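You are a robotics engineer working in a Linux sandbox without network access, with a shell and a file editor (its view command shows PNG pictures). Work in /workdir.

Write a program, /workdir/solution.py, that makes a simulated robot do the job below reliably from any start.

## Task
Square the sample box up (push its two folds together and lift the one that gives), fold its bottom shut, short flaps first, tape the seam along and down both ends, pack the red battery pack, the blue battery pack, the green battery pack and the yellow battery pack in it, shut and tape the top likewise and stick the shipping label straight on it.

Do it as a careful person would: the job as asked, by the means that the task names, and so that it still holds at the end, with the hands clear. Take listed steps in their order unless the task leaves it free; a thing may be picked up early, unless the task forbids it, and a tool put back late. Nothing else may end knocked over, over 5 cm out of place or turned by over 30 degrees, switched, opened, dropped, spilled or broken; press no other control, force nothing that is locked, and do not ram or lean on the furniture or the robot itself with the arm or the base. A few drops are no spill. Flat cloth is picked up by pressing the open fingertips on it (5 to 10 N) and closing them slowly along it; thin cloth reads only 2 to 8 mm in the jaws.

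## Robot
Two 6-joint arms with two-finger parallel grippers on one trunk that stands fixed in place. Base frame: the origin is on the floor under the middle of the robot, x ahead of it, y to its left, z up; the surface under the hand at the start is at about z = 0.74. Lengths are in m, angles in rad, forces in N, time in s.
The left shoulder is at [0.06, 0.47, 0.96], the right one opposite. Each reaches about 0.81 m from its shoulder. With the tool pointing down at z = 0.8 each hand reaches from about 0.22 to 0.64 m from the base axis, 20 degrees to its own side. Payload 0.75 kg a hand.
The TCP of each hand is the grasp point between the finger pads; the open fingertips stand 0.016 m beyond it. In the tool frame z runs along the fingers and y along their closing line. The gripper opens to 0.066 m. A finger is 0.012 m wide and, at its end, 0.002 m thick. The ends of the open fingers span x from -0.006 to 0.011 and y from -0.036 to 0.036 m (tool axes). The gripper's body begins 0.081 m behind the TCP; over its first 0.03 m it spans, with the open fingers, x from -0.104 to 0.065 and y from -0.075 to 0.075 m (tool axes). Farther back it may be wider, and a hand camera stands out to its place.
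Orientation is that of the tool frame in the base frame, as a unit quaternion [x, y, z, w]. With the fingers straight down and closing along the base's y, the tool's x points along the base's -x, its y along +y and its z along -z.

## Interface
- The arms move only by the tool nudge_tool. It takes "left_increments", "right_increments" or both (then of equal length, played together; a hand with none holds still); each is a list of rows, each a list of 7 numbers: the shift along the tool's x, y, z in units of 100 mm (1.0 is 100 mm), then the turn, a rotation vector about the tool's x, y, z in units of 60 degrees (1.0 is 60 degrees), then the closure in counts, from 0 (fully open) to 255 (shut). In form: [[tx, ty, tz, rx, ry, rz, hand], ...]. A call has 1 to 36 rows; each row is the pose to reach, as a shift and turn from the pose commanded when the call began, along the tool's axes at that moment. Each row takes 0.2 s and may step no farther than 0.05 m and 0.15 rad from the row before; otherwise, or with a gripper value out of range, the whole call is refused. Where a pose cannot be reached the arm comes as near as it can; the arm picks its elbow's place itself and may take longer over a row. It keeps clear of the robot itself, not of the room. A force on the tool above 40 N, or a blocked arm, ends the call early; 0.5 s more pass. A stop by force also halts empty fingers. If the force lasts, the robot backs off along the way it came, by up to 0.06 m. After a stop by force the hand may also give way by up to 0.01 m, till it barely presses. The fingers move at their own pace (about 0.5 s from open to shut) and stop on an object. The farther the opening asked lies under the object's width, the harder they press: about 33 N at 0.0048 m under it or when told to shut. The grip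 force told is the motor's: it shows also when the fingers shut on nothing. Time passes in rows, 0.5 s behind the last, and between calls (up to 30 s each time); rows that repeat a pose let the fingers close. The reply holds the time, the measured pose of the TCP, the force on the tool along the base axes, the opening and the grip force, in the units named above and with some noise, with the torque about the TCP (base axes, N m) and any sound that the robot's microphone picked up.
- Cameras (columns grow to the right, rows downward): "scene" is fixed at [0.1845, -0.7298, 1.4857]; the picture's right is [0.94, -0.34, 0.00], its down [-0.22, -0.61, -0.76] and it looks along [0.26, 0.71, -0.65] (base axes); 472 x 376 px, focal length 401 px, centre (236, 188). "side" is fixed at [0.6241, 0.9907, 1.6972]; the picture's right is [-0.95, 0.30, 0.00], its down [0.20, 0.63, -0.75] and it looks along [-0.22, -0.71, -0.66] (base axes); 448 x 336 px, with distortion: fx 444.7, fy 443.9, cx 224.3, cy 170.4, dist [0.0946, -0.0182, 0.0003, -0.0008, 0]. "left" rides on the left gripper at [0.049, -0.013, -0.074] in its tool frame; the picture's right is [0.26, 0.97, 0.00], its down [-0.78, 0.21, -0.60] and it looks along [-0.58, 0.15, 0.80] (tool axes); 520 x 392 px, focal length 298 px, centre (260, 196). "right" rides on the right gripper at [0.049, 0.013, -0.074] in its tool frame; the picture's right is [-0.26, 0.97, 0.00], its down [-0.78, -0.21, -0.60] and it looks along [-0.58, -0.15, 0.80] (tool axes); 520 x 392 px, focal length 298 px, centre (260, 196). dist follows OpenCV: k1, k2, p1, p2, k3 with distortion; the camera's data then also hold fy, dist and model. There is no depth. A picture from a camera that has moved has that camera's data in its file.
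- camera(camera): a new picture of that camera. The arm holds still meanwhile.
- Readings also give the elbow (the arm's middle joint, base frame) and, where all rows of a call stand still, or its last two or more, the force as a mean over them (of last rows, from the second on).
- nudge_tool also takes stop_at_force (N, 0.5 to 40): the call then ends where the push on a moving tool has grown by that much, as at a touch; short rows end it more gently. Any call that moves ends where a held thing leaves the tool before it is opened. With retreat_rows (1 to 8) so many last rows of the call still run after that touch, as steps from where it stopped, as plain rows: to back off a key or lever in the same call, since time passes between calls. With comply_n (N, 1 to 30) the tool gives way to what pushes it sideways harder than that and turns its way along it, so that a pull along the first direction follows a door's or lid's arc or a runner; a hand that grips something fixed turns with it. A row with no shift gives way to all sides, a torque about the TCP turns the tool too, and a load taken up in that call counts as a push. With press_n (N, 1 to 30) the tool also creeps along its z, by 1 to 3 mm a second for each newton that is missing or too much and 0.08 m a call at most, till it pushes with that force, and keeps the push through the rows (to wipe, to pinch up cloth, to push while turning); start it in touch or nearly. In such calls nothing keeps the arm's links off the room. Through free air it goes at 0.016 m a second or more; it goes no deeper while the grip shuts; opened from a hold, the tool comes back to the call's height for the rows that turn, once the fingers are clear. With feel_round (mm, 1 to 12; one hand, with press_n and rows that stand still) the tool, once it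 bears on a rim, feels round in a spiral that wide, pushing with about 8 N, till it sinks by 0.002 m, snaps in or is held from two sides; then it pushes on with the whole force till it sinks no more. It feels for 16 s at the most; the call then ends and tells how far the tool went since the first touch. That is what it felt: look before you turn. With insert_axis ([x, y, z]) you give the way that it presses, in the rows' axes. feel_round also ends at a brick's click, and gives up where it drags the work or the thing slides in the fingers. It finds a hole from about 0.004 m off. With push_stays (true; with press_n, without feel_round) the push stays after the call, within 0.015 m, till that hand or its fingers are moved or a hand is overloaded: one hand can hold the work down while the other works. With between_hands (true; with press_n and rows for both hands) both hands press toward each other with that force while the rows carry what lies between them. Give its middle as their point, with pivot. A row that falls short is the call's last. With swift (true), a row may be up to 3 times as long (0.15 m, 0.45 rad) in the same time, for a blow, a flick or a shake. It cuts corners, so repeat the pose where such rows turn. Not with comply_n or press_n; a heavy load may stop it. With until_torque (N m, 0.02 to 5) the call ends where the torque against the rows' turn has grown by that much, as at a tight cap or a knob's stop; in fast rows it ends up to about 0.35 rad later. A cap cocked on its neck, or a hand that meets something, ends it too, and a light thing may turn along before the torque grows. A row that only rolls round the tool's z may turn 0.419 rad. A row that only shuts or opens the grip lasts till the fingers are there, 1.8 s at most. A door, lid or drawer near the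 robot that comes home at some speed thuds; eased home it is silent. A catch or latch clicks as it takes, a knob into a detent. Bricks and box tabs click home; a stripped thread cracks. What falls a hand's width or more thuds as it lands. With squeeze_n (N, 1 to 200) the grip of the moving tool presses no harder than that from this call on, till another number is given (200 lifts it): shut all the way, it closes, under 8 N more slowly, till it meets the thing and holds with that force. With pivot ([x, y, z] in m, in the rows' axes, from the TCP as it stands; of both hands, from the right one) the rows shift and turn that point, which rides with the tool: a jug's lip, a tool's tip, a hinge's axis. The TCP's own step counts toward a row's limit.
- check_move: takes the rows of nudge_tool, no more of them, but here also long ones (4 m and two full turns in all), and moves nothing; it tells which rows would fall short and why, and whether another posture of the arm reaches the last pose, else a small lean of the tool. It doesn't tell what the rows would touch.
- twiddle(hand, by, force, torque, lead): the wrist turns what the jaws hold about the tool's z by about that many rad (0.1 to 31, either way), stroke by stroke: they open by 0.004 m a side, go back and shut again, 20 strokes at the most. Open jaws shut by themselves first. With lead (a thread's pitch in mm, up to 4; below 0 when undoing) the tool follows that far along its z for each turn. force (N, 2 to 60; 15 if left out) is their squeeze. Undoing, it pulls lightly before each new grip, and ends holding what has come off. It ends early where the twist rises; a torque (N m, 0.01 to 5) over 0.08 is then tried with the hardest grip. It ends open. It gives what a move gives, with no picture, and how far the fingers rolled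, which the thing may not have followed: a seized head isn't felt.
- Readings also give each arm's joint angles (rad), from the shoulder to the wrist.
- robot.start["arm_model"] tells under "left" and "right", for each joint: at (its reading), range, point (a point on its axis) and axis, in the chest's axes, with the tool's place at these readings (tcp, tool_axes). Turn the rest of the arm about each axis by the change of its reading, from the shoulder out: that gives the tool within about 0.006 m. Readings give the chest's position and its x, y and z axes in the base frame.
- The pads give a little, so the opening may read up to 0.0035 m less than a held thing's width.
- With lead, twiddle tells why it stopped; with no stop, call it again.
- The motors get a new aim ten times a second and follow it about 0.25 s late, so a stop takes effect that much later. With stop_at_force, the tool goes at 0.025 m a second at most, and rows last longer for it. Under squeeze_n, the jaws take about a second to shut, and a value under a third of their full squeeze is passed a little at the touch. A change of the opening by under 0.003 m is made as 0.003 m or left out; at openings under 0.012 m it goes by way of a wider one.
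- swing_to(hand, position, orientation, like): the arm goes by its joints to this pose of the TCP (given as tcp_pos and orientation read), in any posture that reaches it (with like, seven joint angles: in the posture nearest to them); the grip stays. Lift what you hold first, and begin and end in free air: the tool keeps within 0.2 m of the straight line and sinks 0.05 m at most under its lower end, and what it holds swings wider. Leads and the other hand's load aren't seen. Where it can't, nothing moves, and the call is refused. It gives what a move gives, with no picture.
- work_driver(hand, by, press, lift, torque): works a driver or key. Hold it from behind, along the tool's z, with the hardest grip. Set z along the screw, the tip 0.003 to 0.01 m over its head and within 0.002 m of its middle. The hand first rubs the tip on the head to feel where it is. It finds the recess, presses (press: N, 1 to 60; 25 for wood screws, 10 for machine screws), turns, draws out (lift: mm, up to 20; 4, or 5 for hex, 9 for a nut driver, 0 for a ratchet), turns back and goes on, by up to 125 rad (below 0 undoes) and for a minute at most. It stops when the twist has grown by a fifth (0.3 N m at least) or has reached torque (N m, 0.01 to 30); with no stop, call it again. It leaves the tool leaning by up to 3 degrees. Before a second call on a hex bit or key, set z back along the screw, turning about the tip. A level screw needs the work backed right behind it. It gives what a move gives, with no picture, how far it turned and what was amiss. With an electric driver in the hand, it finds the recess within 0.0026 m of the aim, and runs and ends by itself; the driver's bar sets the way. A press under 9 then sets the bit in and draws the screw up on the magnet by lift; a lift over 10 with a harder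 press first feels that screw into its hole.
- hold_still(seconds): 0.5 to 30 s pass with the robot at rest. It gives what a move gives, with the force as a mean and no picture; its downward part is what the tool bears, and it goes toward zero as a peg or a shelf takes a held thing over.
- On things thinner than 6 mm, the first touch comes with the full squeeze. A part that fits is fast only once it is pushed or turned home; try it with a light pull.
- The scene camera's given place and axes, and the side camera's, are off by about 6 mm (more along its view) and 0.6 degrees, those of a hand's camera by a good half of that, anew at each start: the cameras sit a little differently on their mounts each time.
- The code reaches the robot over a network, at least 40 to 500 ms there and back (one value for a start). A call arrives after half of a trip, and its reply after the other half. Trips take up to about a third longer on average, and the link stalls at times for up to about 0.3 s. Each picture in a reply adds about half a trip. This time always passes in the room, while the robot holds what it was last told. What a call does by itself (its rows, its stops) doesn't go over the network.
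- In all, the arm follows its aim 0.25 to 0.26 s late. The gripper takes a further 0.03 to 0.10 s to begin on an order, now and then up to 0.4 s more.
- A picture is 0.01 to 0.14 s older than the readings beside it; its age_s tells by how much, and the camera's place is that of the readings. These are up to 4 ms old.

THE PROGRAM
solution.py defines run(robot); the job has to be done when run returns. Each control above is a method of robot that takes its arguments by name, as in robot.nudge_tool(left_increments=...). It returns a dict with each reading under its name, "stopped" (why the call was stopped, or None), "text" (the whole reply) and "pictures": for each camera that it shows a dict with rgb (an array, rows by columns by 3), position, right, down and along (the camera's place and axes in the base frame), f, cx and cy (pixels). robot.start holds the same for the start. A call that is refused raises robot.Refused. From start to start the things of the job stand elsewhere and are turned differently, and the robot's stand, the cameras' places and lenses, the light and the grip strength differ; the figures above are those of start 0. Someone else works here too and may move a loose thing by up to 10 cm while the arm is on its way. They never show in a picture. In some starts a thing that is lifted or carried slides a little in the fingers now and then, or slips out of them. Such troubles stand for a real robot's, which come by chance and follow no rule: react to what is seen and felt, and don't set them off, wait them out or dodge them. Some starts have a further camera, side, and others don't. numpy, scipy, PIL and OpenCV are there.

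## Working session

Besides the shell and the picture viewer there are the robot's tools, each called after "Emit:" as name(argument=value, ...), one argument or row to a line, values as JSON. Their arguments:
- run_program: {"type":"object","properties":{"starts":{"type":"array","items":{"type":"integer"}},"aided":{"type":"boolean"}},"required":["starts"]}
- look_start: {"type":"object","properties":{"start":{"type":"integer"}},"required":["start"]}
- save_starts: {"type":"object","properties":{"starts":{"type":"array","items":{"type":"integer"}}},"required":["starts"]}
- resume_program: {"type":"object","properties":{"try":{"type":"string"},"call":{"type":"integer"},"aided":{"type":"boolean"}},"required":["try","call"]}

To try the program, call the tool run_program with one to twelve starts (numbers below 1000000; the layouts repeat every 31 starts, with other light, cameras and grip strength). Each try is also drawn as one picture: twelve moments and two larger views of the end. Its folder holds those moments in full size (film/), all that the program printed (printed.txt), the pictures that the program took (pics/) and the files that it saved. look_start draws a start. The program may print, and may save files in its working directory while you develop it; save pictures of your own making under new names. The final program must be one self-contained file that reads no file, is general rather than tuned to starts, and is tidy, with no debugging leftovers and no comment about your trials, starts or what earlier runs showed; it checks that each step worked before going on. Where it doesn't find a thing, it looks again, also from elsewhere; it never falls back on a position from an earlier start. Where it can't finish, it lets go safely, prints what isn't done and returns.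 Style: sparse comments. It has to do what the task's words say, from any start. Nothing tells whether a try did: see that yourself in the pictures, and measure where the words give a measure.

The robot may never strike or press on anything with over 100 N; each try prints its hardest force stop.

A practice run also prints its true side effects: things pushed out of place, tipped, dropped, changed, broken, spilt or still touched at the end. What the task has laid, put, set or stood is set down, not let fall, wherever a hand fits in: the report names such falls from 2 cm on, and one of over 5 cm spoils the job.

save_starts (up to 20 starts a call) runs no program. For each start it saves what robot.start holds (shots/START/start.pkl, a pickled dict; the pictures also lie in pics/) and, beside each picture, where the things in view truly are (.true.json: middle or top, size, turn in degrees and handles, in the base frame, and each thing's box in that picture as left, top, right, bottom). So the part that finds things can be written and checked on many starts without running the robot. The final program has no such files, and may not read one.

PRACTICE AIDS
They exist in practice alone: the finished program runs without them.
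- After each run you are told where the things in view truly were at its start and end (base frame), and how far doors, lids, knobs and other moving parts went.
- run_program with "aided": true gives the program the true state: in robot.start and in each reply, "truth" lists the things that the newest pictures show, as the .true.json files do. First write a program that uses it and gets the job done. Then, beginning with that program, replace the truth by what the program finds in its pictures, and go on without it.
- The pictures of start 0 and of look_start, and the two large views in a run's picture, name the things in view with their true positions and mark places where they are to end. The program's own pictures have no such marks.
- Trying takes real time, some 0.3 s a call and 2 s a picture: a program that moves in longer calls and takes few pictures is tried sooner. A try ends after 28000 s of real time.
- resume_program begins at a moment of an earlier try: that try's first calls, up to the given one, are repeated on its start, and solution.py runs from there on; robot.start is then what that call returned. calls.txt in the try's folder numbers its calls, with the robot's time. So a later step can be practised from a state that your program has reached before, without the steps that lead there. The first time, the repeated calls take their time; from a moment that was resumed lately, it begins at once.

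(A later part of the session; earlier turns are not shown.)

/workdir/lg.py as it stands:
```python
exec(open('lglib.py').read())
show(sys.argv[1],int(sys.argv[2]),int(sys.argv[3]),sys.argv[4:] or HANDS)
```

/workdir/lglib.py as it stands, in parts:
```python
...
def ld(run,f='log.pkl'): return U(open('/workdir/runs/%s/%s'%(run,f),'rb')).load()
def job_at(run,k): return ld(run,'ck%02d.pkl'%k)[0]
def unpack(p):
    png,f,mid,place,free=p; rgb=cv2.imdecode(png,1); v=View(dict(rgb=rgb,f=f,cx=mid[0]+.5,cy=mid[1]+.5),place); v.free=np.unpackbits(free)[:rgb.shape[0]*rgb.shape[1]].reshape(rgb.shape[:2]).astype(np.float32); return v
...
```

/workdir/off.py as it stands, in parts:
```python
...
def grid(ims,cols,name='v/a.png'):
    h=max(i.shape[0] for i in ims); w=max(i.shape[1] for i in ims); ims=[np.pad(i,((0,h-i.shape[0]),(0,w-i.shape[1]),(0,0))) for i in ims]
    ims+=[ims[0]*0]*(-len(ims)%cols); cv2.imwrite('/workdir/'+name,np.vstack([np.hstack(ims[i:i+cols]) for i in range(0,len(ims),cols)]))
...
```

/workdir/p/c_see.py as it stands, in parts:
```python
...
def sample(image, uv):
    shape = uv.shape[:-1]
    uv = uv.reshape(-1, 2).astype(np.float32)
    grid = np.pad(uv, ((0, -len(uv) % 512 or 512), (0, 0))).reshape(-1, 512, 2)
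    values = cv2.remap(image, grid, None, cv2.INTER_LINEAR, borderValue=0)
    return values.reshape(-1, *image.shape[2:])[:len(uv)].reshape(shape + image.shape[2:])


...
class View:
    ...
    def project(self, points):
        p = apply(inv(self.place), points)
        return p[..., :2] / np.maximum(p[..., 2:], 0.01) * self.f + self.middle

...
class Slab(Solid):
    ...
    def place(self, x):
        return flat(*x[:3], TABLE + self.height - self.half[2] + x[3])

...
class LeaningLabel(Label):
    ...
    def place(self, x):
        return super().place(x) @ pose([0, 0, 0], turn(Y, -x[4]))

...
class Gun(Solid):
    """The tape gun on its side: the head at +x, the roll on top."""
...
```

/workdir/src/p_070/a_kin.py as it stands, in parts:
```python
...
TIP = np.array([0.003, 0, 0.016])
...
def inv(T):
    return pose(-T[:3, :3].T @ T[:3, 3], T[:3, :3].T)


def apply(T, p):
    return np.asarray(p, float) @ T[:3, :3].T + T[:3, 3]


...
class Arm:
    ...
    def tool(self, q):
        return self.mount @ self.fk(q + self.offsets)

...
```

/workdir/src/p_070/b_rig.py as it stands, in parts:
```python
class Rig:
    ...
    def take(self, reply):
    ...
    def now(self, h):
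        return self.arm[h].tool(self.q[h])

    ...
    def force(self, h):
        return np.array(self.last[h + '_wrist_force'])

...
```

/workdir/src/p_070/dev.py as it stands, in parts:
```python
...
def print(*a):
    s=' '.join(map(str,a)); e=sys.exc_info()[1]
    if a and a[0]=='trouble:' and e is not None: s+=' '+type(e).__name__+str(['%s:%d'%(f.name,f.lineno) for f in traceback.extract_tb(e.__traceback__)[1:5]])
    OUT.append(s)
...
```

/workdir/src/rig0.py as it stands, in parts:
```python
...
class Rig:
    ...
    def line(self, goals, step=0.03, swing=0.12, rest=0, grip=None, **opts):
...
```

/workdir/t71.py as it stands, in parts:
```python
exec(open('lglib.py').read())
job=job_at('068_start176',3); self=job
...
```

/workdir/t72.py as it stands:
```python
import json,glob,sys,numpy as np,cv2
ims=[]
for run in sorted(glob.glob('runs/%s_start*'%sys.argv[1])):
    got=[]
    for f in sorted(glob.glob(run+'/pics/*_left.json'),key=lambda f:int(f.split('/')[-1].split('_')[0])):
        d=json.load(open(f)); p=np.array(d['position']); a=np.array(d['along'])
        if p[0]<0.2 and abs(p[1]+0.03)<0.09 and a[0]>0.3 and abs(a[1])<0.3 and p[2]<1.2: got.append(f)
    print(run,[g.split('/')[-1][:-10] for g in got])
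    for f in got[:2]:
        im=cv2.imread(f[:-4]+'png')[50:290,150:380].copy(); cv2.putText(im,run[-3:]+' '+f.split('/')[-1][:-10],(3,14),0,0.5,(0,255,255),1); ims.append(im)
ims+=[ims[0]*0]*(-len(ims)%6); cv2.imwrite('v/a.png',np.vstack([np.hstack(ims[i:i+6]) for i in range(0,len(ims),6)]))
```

View /workdir/v/a.png

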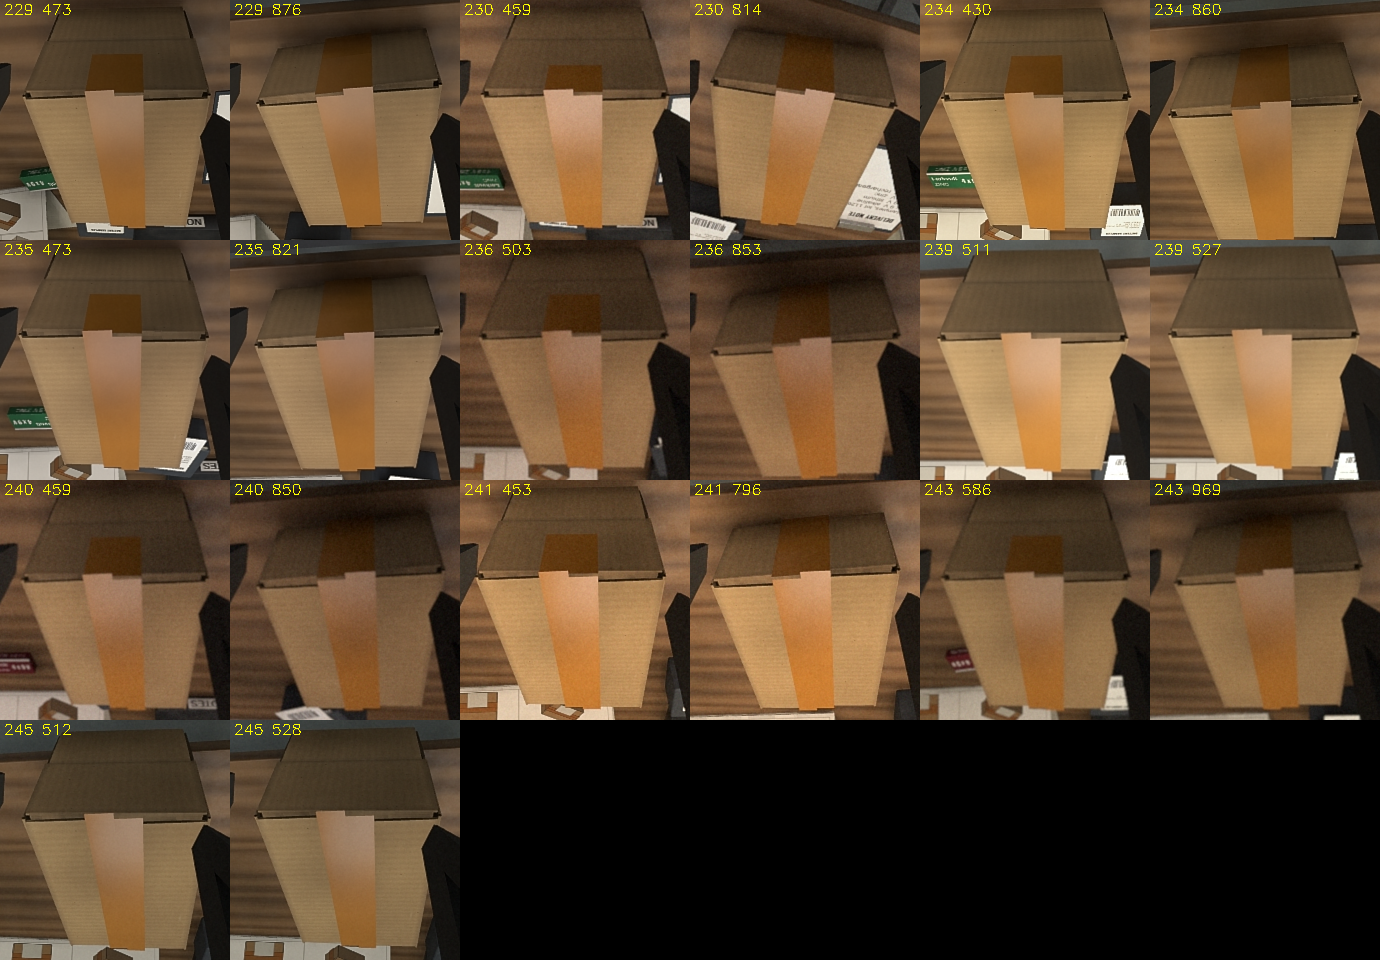

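```bash
cd /workdir; ls runs/070_start239; cat runs/070_start239/printed.txt; for r in 068_start185 068_start169 068_start182; do echo $r; python3 lg.py $r 0 2000 right | grep "lay_strip:220[3-9]\|lay_strip:2210,follow" | cut -c1-150 | head -14; done; grep -h "heard" runs/068_start*/out.txt | grep "snap\|rip" | cut -c1-80 | sed 's/.*lay_strip//' | sort | uniq -c
```

```text
pics
printed.txt
solution.py
trouble: the tape does not hold the seam and both ends
trouble: stopped in row 4 (left hand): the held thing left the tool; the commanded pose is now the measured one
068_start185
366 tape:2135,lay_strip:2203 | r at [360 -19 1093] miss [-1 0 2] rot [0 0 0] push [-1 0 -6] F [3 2 2] w 21.8  right wall 87
367 tape:2135,lay_strip:2203 | r at [301 -18 1088] miss [0 0 1] rot [0 0 0] push [-1 0 -6] F [2 2 3] w 21.8  right wall 87
368 tape:2135,lay_strip:2203 | r at [241 -16 1080] miss [-1 1 1] rot [0 0 0] push [-1 0 -6] F [2 3 2] w 21.8  right wall 87
369 tape:2135,lay_strip:2203 | r at [185 -17 1066] miss [-1 -1 1] rot [0 0 0] push [-1 0 -6] F [0 0 1] w 21.8  right wall 87
370 tape:2135,lay_strip:2203 | r at [140 -15 1044] miss [0 1 -1] rot [0 0 0] push [-1 0 -6] F [0 0 2] w 22.1  right wall 87
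371 tape:2135,lay_strip:2204 | r at [117 -15 1028] miss [-2 1 3] rot [-1 -2 1] push [0 0 0] F [-1 1 -2] w 21.8  right wall 87
372 tape:2135,lay_strip:2204 | r at [119 -15 1026] miss [0 1 0] rot [0 -1 0] push [0 0 0] F [0 0 -3] w 21.8  right wall 87
373 tape:2135,lay_strip:2205 | r at [134 -18 1023] miss [12 -2 -2] rot [-1 -1 -1] push [6 0 0] F [-4 1 -4] w 23.4  right wall 87
374 tape:2135,lay_strip:2207 | r at [136 -18 1007] miss [14 -2 0] rot [-1 -1 0] push [6 0 -1] F [-5 1 -3] w 23.4  right wall 87
375 tape:2135,lay_strip:2207 | r at [139 -17 989] miss [17 -2 0] rot [0 0 -1] push [6 0 -1] F [-4 0 -2] w 23.4  right wall 87
376 tape:2135,lay_strip:2208 | r at [118 -11 1123] miss [8 5 5] rot [2 0 1] push [0 0 0] F [0 0 -7] w 23.4  right wall 87
480 tape:2135,lay_strip:2203 | r at [360 -16 1095] miss [-2 0 1] rot [0 0 0] push [-1 0 -6] F [3 3 2] w 21.8  
481 tape:2135,lay_strip:2203 | r at [300 -15 1090] miss [-1 1 1] rot [0 0 0] push [-1 0 -6] F [2 2 2] w 21.8  
482 tape:2135,lay_strip:2203 | r at [241 -14 1082] miss [-1 1 1] rot [0 0 0] push [-1 0 -6] F [1 3 2] w 21.8  
068_start169
405 tape:2135,lay_strip:2203 | r at [355 -21 1093] miss [-1 0 1] rot [0 0 0] push [-1 0 -6] F [3 2 3] w 21.7  right wall 87
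406 tape:2135,lay_strip:2203 | r at [294 -20 1089] miss [-1 1 1] rot [0 0 0] push [-1 0 -6] F [2 3 4] w 21.7  right wall 87
407 tape:2135,lay_strip:2203 | r at [238 -21 1080] miss [1 0 1] rot [0 0 0] push [-1 0 -6] F [1 2 4] w 21.7  right wall 87
408 tape:2135,lay_strip:2203 | r at [180 -22 1065] miss [-1 -1 1] rot [0 0 0] push [-1 0 -6] F [0 0 4] w 21.7  right wall 87
409 tape:2135,lay_strip:2203 | r at [136 -20 1042] miss [2 1 -4] rot [-1 -1 0] push [-1 0 -6] F [1 -1 5] w 22.0  right wall 87
410 tape:2135,lay_strip:2204 | r at [112 -21 1023] miss [-2 -1 -3] rot [-1 -1 0] push [0 0 0] F [0 0 -2] w 21.7  right wall 87
411 tape:2135,lay_strip:2204 | r at [113 -20 1023] miss [-1 0 -2] rot [0 0 0] push [0 0 0] F [0 0 -3] w 21.7  right wall 87
412 tape:2135,lay_strip:2204 | r at [113 -21 1022] miss [0 0 -4] rot [0 0 0] push [0 0 0] F [-2 0 -4] w 21.7  right wall 87
413 tape:2135,lay_strip:2205 | r at [123 -21 1022] miss [7 -1 -3] rot [-1 -1 -1] push [6 0 0] F [-5 1 -4] w 22.6  right wall 87
414 tape:2135,lay_strip:2207 | r at [127 -22 1011] miss [11 -2 3] rot [0 -1 -1] push [6 0 -1] F [-5 0 -2] w 22.9  right wall 87
415 tape:2135,lay_strip:2207 | r at [128 -21 989] miss [12 -1 1] rot [0 0 0] push [6 0 -1] F [-6 0 -2] w 22.9  right wall 87
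416 tape:2135,lay_strip:2208 | r at [110 -17 1121] miss [5 3 3] rot [1 0 1] push [0 0 0] F [1 0 -8] w 22.9  right wall 87
761 tape:2135,lay_strip:2203 | r at [361 -8 1020] miss [-1 0 1] rot [0 0 0] push [-1 0 -6] F [3 2 2] w 21.7  
762 tape:2135,lay_strip:2203 | r at [300 -7 1015] miss [0 0 1] rot [0 0 0] push [-1 0 -6] F [1 2 2] w 21.7  
068_start182
440 tape:2135,lay_strip:2203 | r at [361 -18 1093] miss [0 0 0] rot [0 0 0] push [-1 0 -6] F [3 3 2] w 21.9  right wall 87
441 tape:2135,lay_strip:2203 | r at [300 -17 1089] miss [-1 0 0] rot [0 0 0] push [-1 0 -6] F [1 3 2] w 21.9  right wall 87
442 tape:2135,lay_strip:2203 | r at [242 -15 1081] miss [-1 1 0] rot [0 0 0] push [-1 0 -6] F [2 2 2] w 21.9  right wall 87
443 tape:2135,lay_strip:2203 | r at [186 -15 1067] miss [0 0 1] rot [1 0 0] push [-1 0 -6] F [0 0 1] w 21.9  right wall 87
444 tape:2135,lay_strip:2203 | r at [139 -13 1044] miss [0 1 -3] rot [0 -1 0] push [-1 0 -6] F [1 1 3] w 21.9  right wall 87
445 tape:2135,lay_strip:2204 | r at [117 -12 1026] miss [-2 1 -1] rot [-1 -1 1] push [0 0 0] F [-1 0 -2] w 21.9  right wall 87
446 tape:2135,lay_strip:2204 | r at [118 -13 1023] miss [-1 0 -3] rot [0 0 0] push [0 0 0] F [-1 2 -2] w 21.9  right wall 87
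447 tape:2135,lay_strip:2204 | r at [119 -14 1023] miss [0 0 -4] rot [0 0 0] push [0 0 0] F [-1 0 -5] w 21.9  right wall 87
448 tape:2135,lay_strip:2205 | r at [131 -16 1023] miss [10 -2 -3] rot [-1 -1 -1] push [6 0 0] F [-5 3 -4] w 23.0  right wall 87
449 tape:2135,lay_strip:2207 | r at [136 -16 1013] miss [14 -3 4] rot [0 0 -1] push [6 0 -1] F [-4 0 -3] w 23.2  right wall 87
450 tape:2135,lay_strip:2207 | r at [137 -14 991] miss [15 -1 1] rot [0 0 0] push [6 0 -1] F [-5 0 -2] w 23.2  right wall 87
451 tape:2135,lay_strip:2208 | r at [116 -8 1123] miss [6 5 3] rot [2 0 0] push [0 0 0] F [1 1 -5] w 23.2  right wall 87
835 tape:2135,lay_strip:2203 | r at [357 4 1019] miss [-1 -1 0] rot [0 0 0] push [-1 0 -6] F [3 3 1] w 21.9  
836 tape:2135,lay_strip:2203 | r at [297 5 1015] miss [0 1 0] rot [0 0 0] push [-1 0 -6] F [3 2 2] w 21.9  
      1 :2191'] heard: snap, rip
      1 :2194'] heard: snap, rip
      1 :2207'] heard: snap, rip
     19 :2208'] heard: snap
      1 :2210'] heard: snap
      1 :2210'] heard: thud | stopped in row 27 (right 
      1 :2210'] heard: thud | stopped in row 28 (right 
```

```bash
cd /workdir; sed -n '/^class Gun/,$p' p/c_see.py; P=runs/070_start245/pics; python3 tools.py v/a.png 3 1.0 $P/443_right.png $P/456_right.png $P/494_right.png $P/446_left.png $P/1035_right.png runs/070_start245/film/10_*.png
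```

```text
class Gun(Solid):
    """The tape gun on its side: the head at +x, the roll on top."""
    ROLL, ROLLER = np.array([0.037, 0.0095, 0.029]), np.array([0.1425, -0.0505, 0.029])
    HANDLE = pose([-0.0893, -0.017, 0.029]), (0.0642, 0.0095, 0.0175)
    CIRCLES = (0.054, 0.053), (0.054, 0.005), (0.037, 0.055)
    BALLS = np.array([[*ROLL, 0.058], [0.12, -0.03, 0.029, 0.04], [-0.09, -0.017, 0.029, 0.022],
                      [-0.135, -0.017, 0.029, 0.022]])
    shade, height, radius, twist, stray = 'red', 0.05, 0.17, np.pi, 0.3

    def shape(self, p):
        handle = (np.abs(p - self.HANDLE[0][:2, 3]) < self.HANDLE[1][:2]).all(-1)
        return handle | (np.linalg.norm(p - self.ROLL[:2], axis=-1) < 0.037)

    def place(self, x):
        return flat(*x[:3], TABLE + x[3])

    def blocks(self, x):
        return [(self.place(x) @ self.HANDLE[0], self.HANDLE[1])]

    def bulk(self, x):
        return self.blocks(x) + [(self.place(x) @ pose([0.07, 0, 0.029]), (0.09, 0.066, 0.029))]

    def outline(self, x):
        a = np.arange(60) * np.pi / 30
        out = np.c_[np.cos(a), np.sin(a), 0 * a]
        rings = [np.stack([np.r_[self.ROLL[:2], z] + r * out, np.cross(Z, out), out * (r > 0.05) - Z * (r < 0.05),
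                           0 * out + Z * np.sign(z - 0.029)]) for r, z in self.CIRCLES]
        return np.concatenate([super().outline(x), self.placed(self.place(x), np.concatenate(rings, 1))], 1)

    def visible(self, x, points, view):
        core = [(self.place(x) @ pose(self.ROLL, turn(Z, a)), (0.0375, 0.0375, 0.024)) for a in (0, 0.52, 1.05)]
        return super().visible(x, points, view) & ~hidden(points, view.place[:3, 3], core)

    def likeness(self, views, x):
        shown = max(view.shows(self.lines(x)[0]).mean() for view in views)
        return max(0.5, super().likeness(views, x)) * min(1.0, shown / 0.6)


class TiltedGun(Gun):
    """The gun in any other pose than flat on its plate. Further parameters: its roll and its pitch."""
    POSES = rad([[11, 0], [-11, 0], [0, 11], [0, -11], [90, -7], [-90, -21], [180, 0]])
    PLATE = np.array([[-39, 26, 1], [68, 23, 1], [146, -48, 1], [140, -58, 1], [-39, -31, 1], [-39, 26, 1]]) / 1000
    FEET = np.array([[x + r * np.cos(a), y + r * np.sin(a), 0.029 + k * z] for a in np.arange(24) * np.pi / 12 for k in (1, -1)
                     for x, y, z, r in ((0.037, 0.0095, 0.026, 0.054), (0.1425, -0.0505, 0.026, 0.012),
                                        (-0.144, -0.017, 0.0175, 0.0095))])
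    spread = np.array([0.01, 0.01, 0.1, 0.004, 0.1, 0.1])
    height = 0.04

    def shape(self, p):
        return (np.abs(p - self.HANDLE[0][0, 3] * X[:2]) < [0.0642, 0.014]).all(-1)

    def place(self, x):
        T = pose([0, 0, 0], turn(Y, x[5]) @ turn(X, x[4])) @ pose(-0.029 * Z)
        return super().place(x) @ up(T, -apply(T, self.FEET)[:, 2].min())

    def __init__(self):
        edges = [(strokes(list(zip(self.PLATE, self.PLATE[1:])), 0.007), Z, -Z)]
        for a in np.arange(12) * np.pi / 6:
            out, *faces = turn(Z, a + rad([0, -15, 15])) @ X
            edges.append((strokes([self.ROLLER + 0.0125 * out + np.outer([-0.024, 0.024], Z)], 0.003), *faces))
        self.head = np.concatenate([np.stack([p, way, 0 * p + a, 0 * p + b]) for (p, way), a, b in edges], 1)

    def outline(self, x):
        return np.concatenate([super().outline(x), self.placed(self.place(x), self.head)], 1)

    def visible(self, x, points, view):
        plate = self.place(x) @ pose([0.015, -0.004, 0.001]), (0.052, 0.026, 0.001)
        return super().visible(x, points, view) & ~hidden(points, view.place[:3, 3], [plate])

    def likeness(self, views, x):
        """The red hub tells the sides apart."""
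        T = self.place(x)
        hub = apply(T, self.ROLL + 0.026 * Z + dots((0.02, 0.02), 0.01))
        red = shaded([v for v in views if unit(v.place[:3, 3] - hub[0]) @ T[:3, 2] > 0.2], 'red', hub)
        tilted = np.interp(np.hypot(*x[4:]), rad([3, 5, 45]), [0, 0.85, 1])
        return super().likeness(views, x) * tilted * min(1.0, (red.sum() + 2) / (len(red) + 2) / 0.7)

    def fit(self, views, x, span):
        return max((self.refine(views, guess) for guess in self.guesses(views, x, span)), key=lambda fit: fit[1])

    def guesses(self, views, x, span):
        """The red handle alone tells neither at which end the head is nor how the gun lies."""
        if span < 0.02:
            return [np.r_[x[:4], tilt] for tilt in self.POSES]
        handles = [flat(*spot[:3]) @ pose(self.HANDLE[0][0, 3] * X, turn(Z, a))
                   for spot, a in product(spots(views, self, x, span), (0, np.pi))]
        found = [search(views, self, np.r_[plan(H @ pose([0.087, 0.017 * np.cos(tilt[0]), 0])), 0, tilt], 0.024, 0.2)
                 for H, tilt in product(handles, self.POSES)]
        return [x for x, _ in sorted(found, key=lambda fit: -fit[1] * self.likeness(views, fit[0]))[:3]]


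class HeldGun(Gun):
    """The gun as it may have shifted and turned in the fingers."""
    PINCH = np.array([-0.03, -0.017, 0.0065])
    GRIPPED = inv(tip(PINCH, lean(X, 44), -Y))
    spread = np.array([0.004, 0.0005, 0.003, 0.01, 0.06, 0.01])

    def __init__(self, expected):
        self.expected = expected

    def place(self, x):
        return self.expected @ shift(about(self.PINCH + [-0.011, 0, 0.012], turn(x[3:], 1)), x[:3])

    def measure(self, view):
        x, share = snap([view], self, np.zeros(6), self.spread, (25, 15, 8, 5, 3))
        slides = product((-0.01, 0, 0.01, 0.02, 0.03), (-0.025, -0.017, -0.008, 0), (0.05, 0.25)) if share < 0.5 else []
        fits = [snap([view], self, [a, 0, b, 0, angle, 0], self.spread, (15, 8, 5, 3, 3)) for a, b, angle in slides]
        return max([(x, share + 0.18)] + fits, key=lambda fit: fit[1])[0]
```

View /workdir/v/a.png

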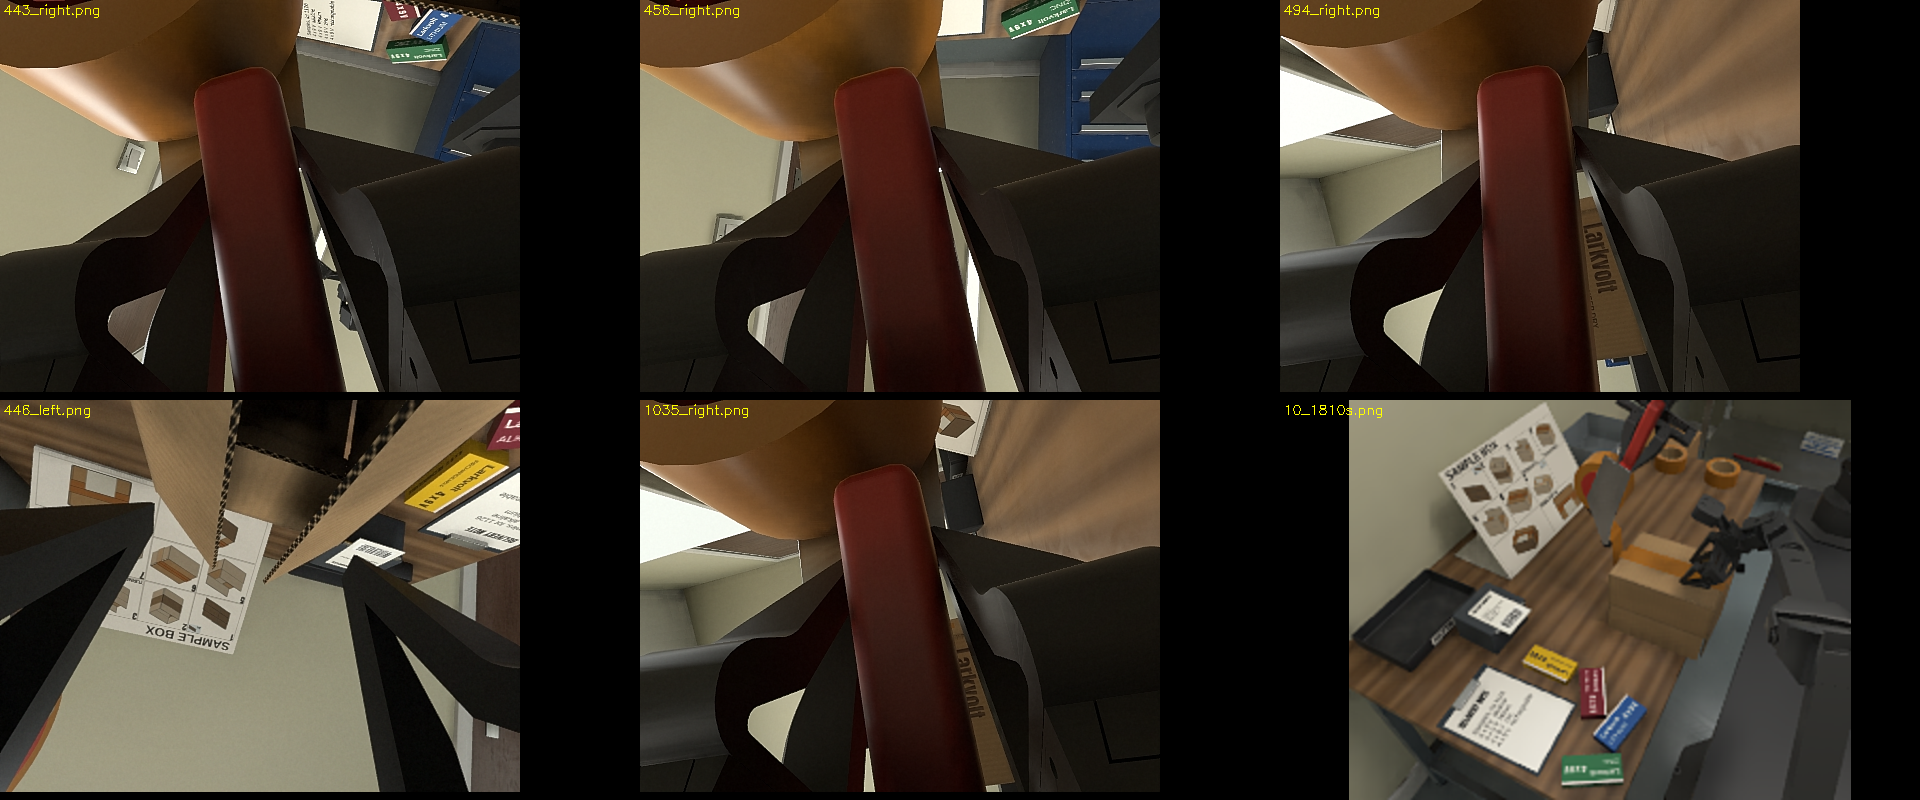

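```bash
cd /workdir; cat > t73.py <<'E'
exec(open('lglib.py').read())
ims=[]
for run in ('068_start185','068_start169','068_start166'):
    L,F=ld(run)
    fs=[f for f in F if f['name']=='gun' and f.get('k')==0]
    for f in fs[:1]+fs[-1:]:
        v=unpack(f['views'][-1][0]); G=Gun().place(f['x'])
        for z in (0.053,):
            xs,ys=np.meshgrid(np.arange(0.05,0.2,0.0003),np.arange(0.06,-0.09,-0.0003)); P=apply(G,np.stack([xs,ys,0*xs+z],-1))
            im=sample(v.rgb[...,::-1].copy(),v.project(P)).copy(); im=(255*(im/255.)**0.6).astype(np.uint8)
            for a in np.arange(0.06,0.2,0.02): cv2.line(im,(int((a-0.05)/0.0003),0),(int((a-0.05)/0.0003),12),(0,255,255),1); cv2.putText(im,'%d'%round(a*1000),(int((a-0.05)/0.0003)+2,22),0,0.4,(0,255,255),1)
            for a in np.arange(-0.08,0.06,0.02): cv2.line(im,(0,int((0.06-a)/0.0003)),(12,int((0.06-a)/0.0003)),(0,255,255),1); cv2.putText(im,'%d'%round(a*1000),(14,int((0.06-a)/0.0003)+4),0,0.4,(0,255,255),1)
            cv2.circle(im,(int((0.1425-0.05)/0.0003),int((0.06+0.0505)/0.0003)),40,(0,255,0),1)
            print(run,f['n'],apply(inv(G),v.place[:3,3]).round(2)); ims.append(im)
grid(ims,3)
E
python3 t73.py
```

```text
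068_start185 310 [-0.12 -0.08  0.34]
068_start185 988 [-0.14  0.01  0.34]
068_start169 349 [-0.06 -0.01  0.36]
068_start169 803 [ 0.06 -0.14  0.34]
068_start166 342 [-0.06 -0.03  0.36]
068_start166 1041 [ 0.08 -0.12  0.34]
```

View /workdir/v/a.png

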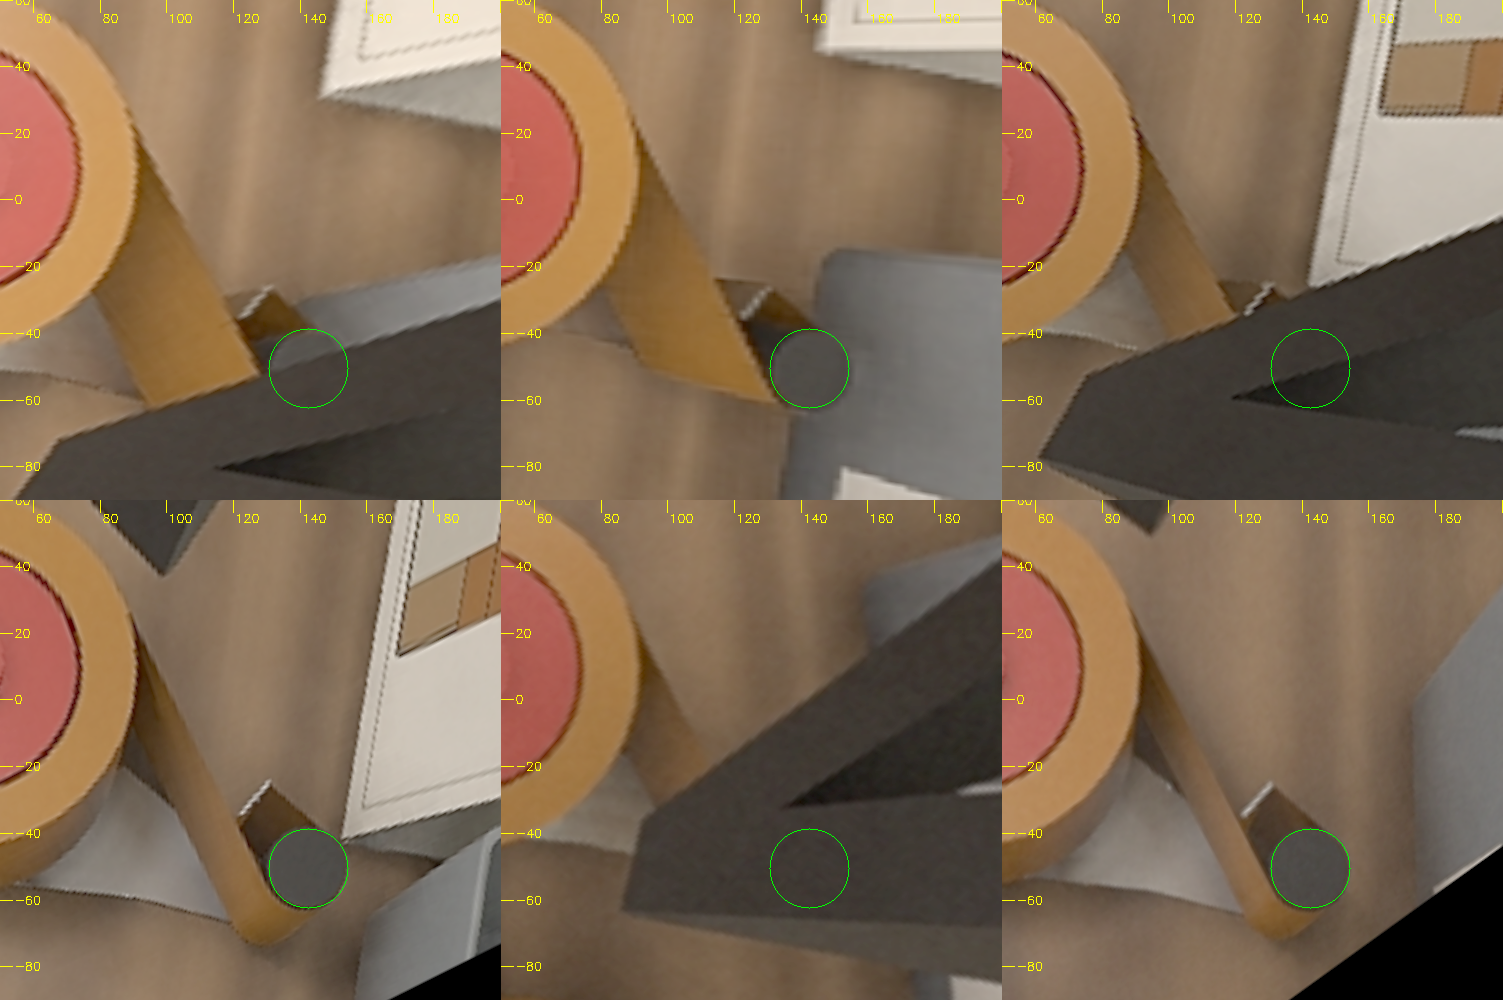

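```bash
cd /workdir; sed -n 1,110p p/dev.py
```

```text
# ================= dev harness
import glob, pickle, time, traceback, copy, io, sys
np.set_printoptions(suppress=True, linewidth=200, precision=4)
LOG = []; FINDS = []; CFG = dict(resume=None, stop=99, fix=True, snaps=True, strict=True)
import builtins
OUT=[]
def print(*a):
    s=' '.join(map(str,a)); e=sys.exc_info()[1]
    if a and a[0]=='trouble:' and e is not None: s+=' '+type(e).__name__+str(['%s:%d'%(f.name,f.lineno) for f in traceback.extract_tb(e.__traceback__)[1:5]])
    OUT.append(s)
class Spy:
    def __init__(self, robot):
        self.r = robot; self.start = robot.start; self.Refused = robot.Refused; self.n = 0; self.truth = []; self.rig=None; self.gauge=np.eye(4)
    def __getattr__(self, name):
        if name.startswith('__'): raise AttributeError(name)
        def call(**k):
            r = getattr(self.r, name)(**k); self.n += 1
            if name=='camera' and r.get('truth'): self.truth += [dict(t,n=self.n) for t in r['truth']]
            g=self.rig; f=sys._getframe(1); where=[]
            while f and f.f_code.co_name not in ('main','attempt'): where.append('%s:%d'%(f.f_code.co_name,f.f_lineno)); f=f.f_back
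            LOG.append(dict(n=self.n, call=name, args=k, where=where[::-1], reply={a:b for a,b in r.items() if a not in('text','pictures')}, **({} if g is None else dict(goal={h:g.goal[h].copy() for h in HANDS}, push=dict(g.push)))))
            if name!='camera':
                extra=[l for l in r['text'].split('\n') if 'out of reach' in l or not l.startswith(('time','left','right','chest','stops so far','heard: rip'))]
                if extra: print('   [%d]'%self.n, where[::-1][:2], ' | '.join(extra)[:200])
            return r
        return call
def true_state(T, name, model, x, gauge):
    """parameters from the truth, in the calibrated frame"""
    x=np.array(x,float); P=lambda p: apply(gauge,p); dy=plan(gauge)[2]
    if name!='box':
        tn={'gun':'red tape gun','label':'shipping label'}.get(name,'battery pack'); c=[t for t in T if t['name']==tn]
        if not c: return None
        n=max(t['n'] for t in c) if tn!='battery pack' else 0
        t=min([t for t in c if t['n']>=n],key=lambda t:np.linalg.norm(P(t['centre'])-model.place(x)[:3,3])); x[:2]=P(t['centre'])[:2]
        yaw=rad(t['yaw']+(90 if name=='label' else 0))+dy; x[2]+=wrap(yaw-x[2],2*np.pi if name=='gun' else np.pi)
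        x[3]=t['centre'][2]-TABLE-(0.029 if name=='gun' else model.height-model.half[2]); return x
    D={t['name'][11:]:t for t in T if t['name'].startswith('sample box')}
    def pts(x,flip):
        Bk=model.blocks(x); out={}
        for k,n in enumerate(np.array(['back','front','right','left'])[flip[0]]):
            W,half=Bk[3*k]; out['' if n=='front' else n+' wall']=('centre',W[:3,3],None)
            for j,(e,en) in enumerate(zip((1,-1),flip[1])): out['%s %s flap'%(n,en)]=('pivot',apply(W,[0,0,e*half[2]]),5+k if j==0 else None)
        return out
    best=None
    for flip in product(([0,1,2,3],[1,0,3,2],[1,0,2,3],[0,1,3,2]),(['bottom','top'],['top','bottom'])):
        ks=[k for k in pts(x,flip) if k in D]
        if len(ks)<3: return None
        def res(p):
            o=pts(np.r_[p,x[5:]],flip); return np.r_[np.concatenate([o[k][1]-P(D[k][o[k][0]]) for k in ks]),(p-x[:5])*[0,0,1e-3,0,1e-3]]
        r=least_squares(res,x[:5],max_nfev=8)
        if abs(r.x[2]-x[2])<0.8 and (best is None or r.cost<best[0].cost): best=r,flip,ks
    if best is None: return None
    r,flip,ks=best; x[:5]=r.x; o=pts(x,flip)
    for k in range(5,9): x[k]=np.nan
    for k in ks:
        if o[k][2]: x[o[k][2]]=rad(D[k]['now'])
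    if np.abs(r.fun).max()>0.004: print('      truth fits badly %.3f'%np.abs(r.fun).max())
    return x
def packv(views): return [(cv2.imencode('.png',v.rgb)[1],v.f,v.middle,v.place,np.packbits(v.free>0.5)) for v in views]
def fmt(x): return ' '.join('%.1f'%v for v in np.r_[x[:2]*1000,np.degrees(x[2]),x[3]*1000,np.degrees(x[4:])])
_find=Bench.find
def find(self,name,*guesses,hands=HANDS):
    spy=self.rig.robot; n0=spy.n; gs=guesses or [(self.model[name],self.at[name])]; seen=[]
    def watch(*a):
        v=Bench.watch(self,*a); seen.append(v); return v
    self.watch=watch; k=None
    try: k=_find(self,name,*guesses,hands=hands)
    finally:
        del self.watch
        T=[t for t in spy.truth if t['n']>n0]; model,x=(self.model[name],self.at[name]) if k is not None else gs[0]
        tx=true_state(T,name,model,x,spy.gauge) if T else None
        FINDS.append(dict(n=spy.n,name=name,guesses=gs,views=[packv(v) for v in seen],k=k,x=x,true=tx,T=T))
        sc=snap(seen[-1],model,x,model.spread,(2,))[1] if seen else 0
        print('  [%d] %s k=%s looks=%d share %.2f at %s'%(spy.n,name,k,len(seen),sc,fmt(x)), '' if tx is None else '| err '+fmt(x-tx))
    if CFG['fix'] and tx is not None:
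        tx=np.where(np.isnan(tx),x,tx); e=np.abs(x-tx)
        if name=='box' and tx[5]>1.4: e[7:]=0
        if e[:2].max()>0.005 or e[2]>0.04 or (e[4:]>0.15).any(): print('      FIXED'); self.note(name,model,tx)
    return k
Bench.find=find
_unmoved=Bench.unmoved
def unmoved(self,name,h):
    rig=self.rig; shoot=rig.shoot; got=[]
    rig.shoot=lambda h: got.append(shoot(h)) or got[-1]
    try: ok=_unmoved(self,name,h)
    finally: del rig.shoot
    m,b=self.model[name],self.at[name]; x,sh=snap([got[0][0]],m,b,m.spread*0.3,(12,8,5,3,3))
    FINDS.append(dict(n=rig.robot.n,name=name,guesses=[(m,b)],views=[packv([got[0][0]])],k='near',x=x,true=None))
    print('  [%d] near %s %s share %.2f moved %s'%(rig.robot.n,name,ok,sh,fmt((x-b)[:4])))
    return ok
Bench.unmoved=unmoved
_measure=Job.measure_gun
def measure_gun(self,least):
    rig=self.rig; shoot=rig.shoot; got=[]; H=self.gun; n0=rig.robot.n
    rig.shoot=lambda h: got.append(shoot(h)) or got[-1]
    try: ok=_measure(self,least)
    finally: del rig.shoot
    D=inv(H)@self.gun; s='  [%d] in hand: roller %s turn %s'%(rig.robot.n,((apply(D,Gun.ROLLER)-Gun.ROLLER)*1000).round(1),np.degrees(rotvec(D[:3,:3])).round(1))
    if rig.robot.truth:
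        rig.robot.camera(camera='side' if 'side' in CFG['cams'] else 'scene')
        for t in [t for t in rig.robot.truth if t['n']>n0 and t['name']=='red tape gun'][-1:]:
            G=inv(rig.now('right')@self.gun)@rig.robot.gauge; s+=' true: centre %s handle %s'%(((apply(G,t['centre'])-[0,0,0.029])*1000).round(),((apply(G,t['handles'][0])-[-0.094,-0.0175,0.029])*1000).round())
    FINDS.append(dict(n=rig.robot.n,name='held',H=H,H2=self.gun,views=[packv([got[0][0]])],k='held')); m=HeldGun(H); x,sh=snap([got[0][0]],m,np.zeros(6),m.spread,(25,15,8,5,3)); print(s,'share %.2f'%sh,(x[[0,2]]*1000).round(),ok); return ok
Job.measure_gun=measure_gun
_scan=Bench.scan
def scan(self):
    shots=_scan(self); self.rig.robot.shots=shots; return shots
Bench.scan=scan
```

```bash
cd /workdir; sed -n 110,178p p/dev.py; cat > t74.py <<'E'
exec(open('lglib.py').read())
for d in sorted(glob.glob('runs/068_start*')):
    run=d[5:]; L,F=ld(run)
    try: rig=job_at(run,9).rig
    except Exception: continue
    out=open(d+'/out.txt').read(); rows=[]
    for e in L:
        w=e['where'][1] if len(e['where'])>1 else ''
        if e['call']=='nudge_tool' and w in ('lay_strip:2204','lay_strip:2205','lay_strip:2207','lay_strip:2208'):
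            rig.take(e['reply']); H=[f for f in F if f['name']=='held' and f['n']<e['n']][-1]['H2']; pt=apply(H,Gun.ROLLER)
            m=(apply(rig.now('right'),pt)-apply(rig.arm['right'].tool(e['goal']['right']),pt))*1000
            lm=(apply(rig.now('left'),TIP)-apply(rig.arm['left'].tool(e['goal']['left']),TIP))*1000
            s='%3.0f,%3.0f F%3.0f w%.1f L%2.0f'%(m[0],m[2],rig.force('right')[0],rig.width['right']*1000,lm[0])
            if w.endswith('04'): rows=[s]
            elif w.endswith('08'): print(run[-3:],e['n'],' | '.join(rows),'g%.0f'%e['reply']['right_grasp_force'],'snap' if '[%d]'%e['n'] in out else '-')
            else: rows.append(s)
E
python3 t74.py; python3 t72.py 068
```

```text
Bench.scan=scan
_look=Rig.look
def look(self,h,*a,**k):
    v=_look(self,h,*a,**k); who=sys._getframe(1).f_code.co_name
    if who in('taped','in_box'): FINDS.append(dict(n=self.robot.n,name=who,views=[packv([v])],k=who,at=copy.deepcopy(sys._getframe(1).f_locals['self'].bench.at)))
    return v
Rig.look=look
def after_survey(job,spy):
    b=job.bench; P=[];Q=[]
    for name in PACKS+('gun','label'):
        tx=true_state(spy.truth,name,b.model[name],b.at[name],np.eye(4))
        if tx is not None and np.linalg.norm((tx-b.at[name])[:2])<0.02: P.append(tx[:2]); Q.append(b.at[name][:2])
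    if P:
        P=np.c_[P,np.full(len(P),TABLE)]; Q=np.c_[Q,np.full(len(Q),TABLE)]
        r=least_squares(lambda p:(apply(flat(*p,0),P)-Q).ravel(),np.zeros(3),loss='soft_l1',f_scale=0.001); spy.gauge=flat(*r.x,0); print('  gauge',((apply(spy.gauge,[.4,0,0])-[.4,0,0])*1000).round(1),'%.2f'%np.degrees(r.x[2]))
    V=[v for *_,v in spy.shots]
    for name in b.at:
        m=b.model[name]; tx=true_state(spy.truth,name,m,b.at[name],spy.gauge) if spy.truth else None
        print('  %s share %.2f at %s'%(name,snap(V,m,b.at[name],m.spread,(2,))[1],fmt(b.at[name][:4])),'' if tx is None else '| err '+fmt((b.at[name]-tx)[:4]))
    pickle.dump(([(h,q) for h,q,_ in spy.shots],packv(V),job.rig.lens,spy.truth,spy.gauge),open('survey.pkl','wb'))
def checkpoint(job,spy,k):
    job.rig.robot=None; last=job.rig.last; job.rig.last={a:b for a,b in last.items() if a!='pictures'}
    class P(pickle.Pickler):
        def persistent_id(self,o): return o.__name__ if isinstance(o,type) and globals().get(o.__name__) is o and o.__module__==Job.__module__ else None
    P(open('ck%02d.pkl'%k,'wb')).dump((job,spy.n,spy.gauge,CFG['cams'])); job.rig.robot=spy
    return P
class U(pickle.Unpickler):
    def persistent_load(self,name): return globals()[name]
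class PP(pickle.Pickler):
    def persistent_id(self,o): return o.__name__ if isinstance(o,type) and globals().get(o.__name__) is o and o.__module__==Job.__module__ else None
def sync(job,spy):
    T=spy.camera(camera='scene')['truth']
    if 'side' in CFG['cams']: T=T+spy.camera(camera='side')['truth']
    P={tuple(np.round(t['centre'],2)):t for t in T if t['name']=='battery pack'}
    for name in PACKS: job.rig.blocks[name]=[]
    for name,t in zip(PACKS,P.values()): job.bench.note(name,Pack(name,t['centre'][2]-TABLE+0.01),np.r_[t['centre'][:2],rad(t['yaw']),0])
def main(robot):
    spy=Spy(robot); first=0
    if robot.start['time']>1:
        cks=[(f,U(open(f,'rb')).load()) for r in CFG['resume'] for f in glob.glob('/workdir/runs/%s*/ck*.pkl'%r)]
        f,ck=min(cks,key=lambda c:1e-4*abs(c[1][0].rig.last['time']-robot.start['time'])+sum(np.abs(np.array(c[1][0].rig.last[h+'_tcp_pos'])-robot.start[h+'_tcp_pos']).sum()*10+np.abs(np.array(c[1][0].rig.last[h+'_joint angles'])-robot.start[h+'_joint angles']).sum() for h in HANDS)); first=int(f[-6:-4])
        if 'ck' in CFG or len(ck)>4:
            if len(ck)>4: CFG.update(ck[4]); ck=ck[:4]
            else: f='/workdir/runs/%s/ck%02d.pkl'%CFG['ck']; ck=U(open(f,'rb')).load(); first=CFG['ck'][1]
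            rig=ck[0].rig; rig.take(robot.start)
            for h in HANDS: rig.restart(h,rig.q[h]); rig.adrift.add(h)
        job,spy.n,spy.gauge,CFG['cams']=ck; job.rig.robot=spy; spy.rig=job.rig; print('resumed',f,job.rig.last['time'],robot.start['time'])
        exec(CFG.get('do',''),globals(),locals())
    else: job=Job(spy); CFG['cams']=list(robot.start['pictures'])
    spy.rig=job.rig
    for k,(text,action,*args) in list(enumerate(job.steps()))[first:CFG['stop']]:
        print('== %d %s [%d] t=%.0f'%(k,text,spy.n,job.rig.last['time'])); checkpoint(job,spy,k)
        try: action(*args) if CFG['strict'] else job.attempt(action,*args)
        except Trouble:
            if action!=job.stow_gun: raise
            print('trouble: NOT STOWED')
        finally:
            if CFG['snaps'] and k:
                c='side' if 'side' in CFG['cams'] else 'scene'; cv2.imwrite('s%02d.png'%k,spy.camera(camera=c)['pictures'][c]['rgb'][...,::-1])
        if k==0: after_survey(job,spy)
    checkpoint(job,spy,k+1)
    job.recover()
    print('DONE t=%.0f'%job.rig.last['time'])
def run(robot):
    try: main(robot)
    except BaseException as e: print('FAILED',repr(e),[(f.name,f.lineno) for f in traceback.extract_tb(e.__traceback__)[2:]])
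    finally:
        PP(open('log.pkl','wb')).dump((LOG,FINDS)); open('out.txt','w').write('\n'.join(OUT)+'\n')
        builtins.print([s for s in OUT if s.startswith('==')][-1:],*[s[:200] for s in OUT if s.startswith(('trouble','FAILED','DONE'))][-4:],sep='\n')
162 465   1, -3 F  0 w21.8 L 1 |   5, -0 F -7 w22.2 L 1 |   7,  6 F -7 w22.4 L 1 |   8,  1 F -6 w22.4 L 1 g33 snap
162 907  -0, -3 F -0 w21.8 L 1 |   5,  0 F -6 w22.2 L 1 |   8,  4 F -5 w22.4 L 1 |   8, -0 F -6 w22.4 L 1 g33 snap
166 407  -0, -4 F -2 w21.8 L 2 |   8, -1 F -6 w22.4 L 2 |  11,  8 F -5 w22.4 L 2 |  11,  2 F -6 w22.4 L 2 g33 snap
166 1011   0, -1 F -1 w21.8 L-0 |   5, -1 F -6 w22.1 L-0 |   8,  4 F -5 w22.4 L-0 |   8, -0 F -6 w22.4 L-0 g33 snap
169 416   1, -3 F -2 w21.7 L 1 |   9, -1 F -5 w22.6 L 1 |  12,  4 F -5 w22.9 L 1 |  12,  1 F -6 w22.9 L 1 g33 snap
169 772   1, -3 F -2 w21.7 L 1 |  10, -2 F -6 w22.9 L 1 |  13,  7 F -6 w23.2 L 1 |  13,  0 F -4 w23.2 L 1 g33 snap
170 423  -1, -3 F -2 w21.7 L 2 |  13, -0 F -5 w23.0 L 2 |  13,  2 F -5 w23.0 L 2 |  13,  2 F -5 w23.0 L 2 g33 snap
170 856   1,  1 F  0 w21.7 L-0 |   5,  2 F -6 w22.2 L-0 |   9,  2 F -5 w22.7 L-0 |   9, -1 F -5 w22.7 L-0 g34 snap
171 424   1, -2 F -1 w21.8 L-0 |   6, -4 F -6 w22.4 L-0 |   8,  6 F -6 w22.5 L 0 |   9, -0 F -6 w22.5 L 0 g33 snap
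171 881   1,  2 F -0 w21.8 L 2 |   3,  2 F -7 w22.0 L 2 |   7,  2 F -6 w22.4 L 2 |   8, -2 F -6 w22.4 L 2 g33 snap
175 447  -1, -5 F -1 w21.9 L 0 |  12, -1 F -4 w23.0 L 0 |  14,  7 F -4 w23.2 L 0 |  14,  1 F -5 w23.2 L 0 g24 snap
175 844   1, -7 F -2 w21.9 L-1 |  13, -2 F -5 w23.2 L-1 |  13,  5 F -4 w23.2 L-1 |  13,  2 F -6 w23.2 L-1 g24 snap
180 417  -0, -3 F -0 w21.8 L-1 |   6, -4 F -6 w22.2 L-0 |   8,  3 F -6 w22.6 L-0 |   9, -1 F -7 w22.6 L-0 g34 snap
180 773  -2,  1 F -3 w21.8 L 3 |   9,  1 F -8 w23.0 L 3 |  11,  2 F -7 w23.4 L 3 |  12, -2 F -8 w23.4 L 3 g33 snap
182 451   1, -3 F -1 w21.9 L 1 |  12, -0 F -5 w23.0 L 1 |  15,  5 F -4 w23.2 L 1 |  15,  1 F -5 w23.2 L 1 g26 snap
182 846   1, -5 F -0 w21.9 L 2 |  11, -3 F -5 w23.2 L 2 |  13,  7 F -4 w23.4 L 2 |  13,  1 F -5 w23.4 L 2 g26 snap
185 376   1,  2 F  0 w21.8 L 1 |  15,  2 F -4 w23.4 L 1 |  15,  2 F -5 w23.4 L 1 |  16, -0 F -4 w23.4 L 1 g20 snap
185 491   1, -2 F  0 w21.8 L 1 |  15, -1 F -4 w23.4 L 1 |  15,  3 F -4 w23.4 L 1 |  15, -0 F -5 w23.4 L 1 g20 snap
185 836  -4,  7 F -5 w23.7 L 1 |  31,  0 F -1 w24.0 L 1 |  35,  6 F -0 w25.6 L 1 |  40, 11 F -1 w27.2 L 1 g20 -
185 942   1, -2 F -1 w21.8 L 2 |  14, -2 F -4 w23.4 L 3 |  13,  3 F -3 w23.4 L 3 |  13, -1 F -3 w23.4 L 3 g20 snap
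runs/068_start162 ['538', '992']
runs/068_start166 ['479', '1103']
runs/068_start169 ['490', '857']
runs/068_start170 ['497', '943']
runs/068_start171 ['493', '969']
runs/068_start175 ['525', '933']
runs/068_start176 []
runs/068_start180 ['493', '859']
runs/068_start182 ['524', '930']
runs/068_start185 ['447', '466', '567', '922', '937', '1030']
```

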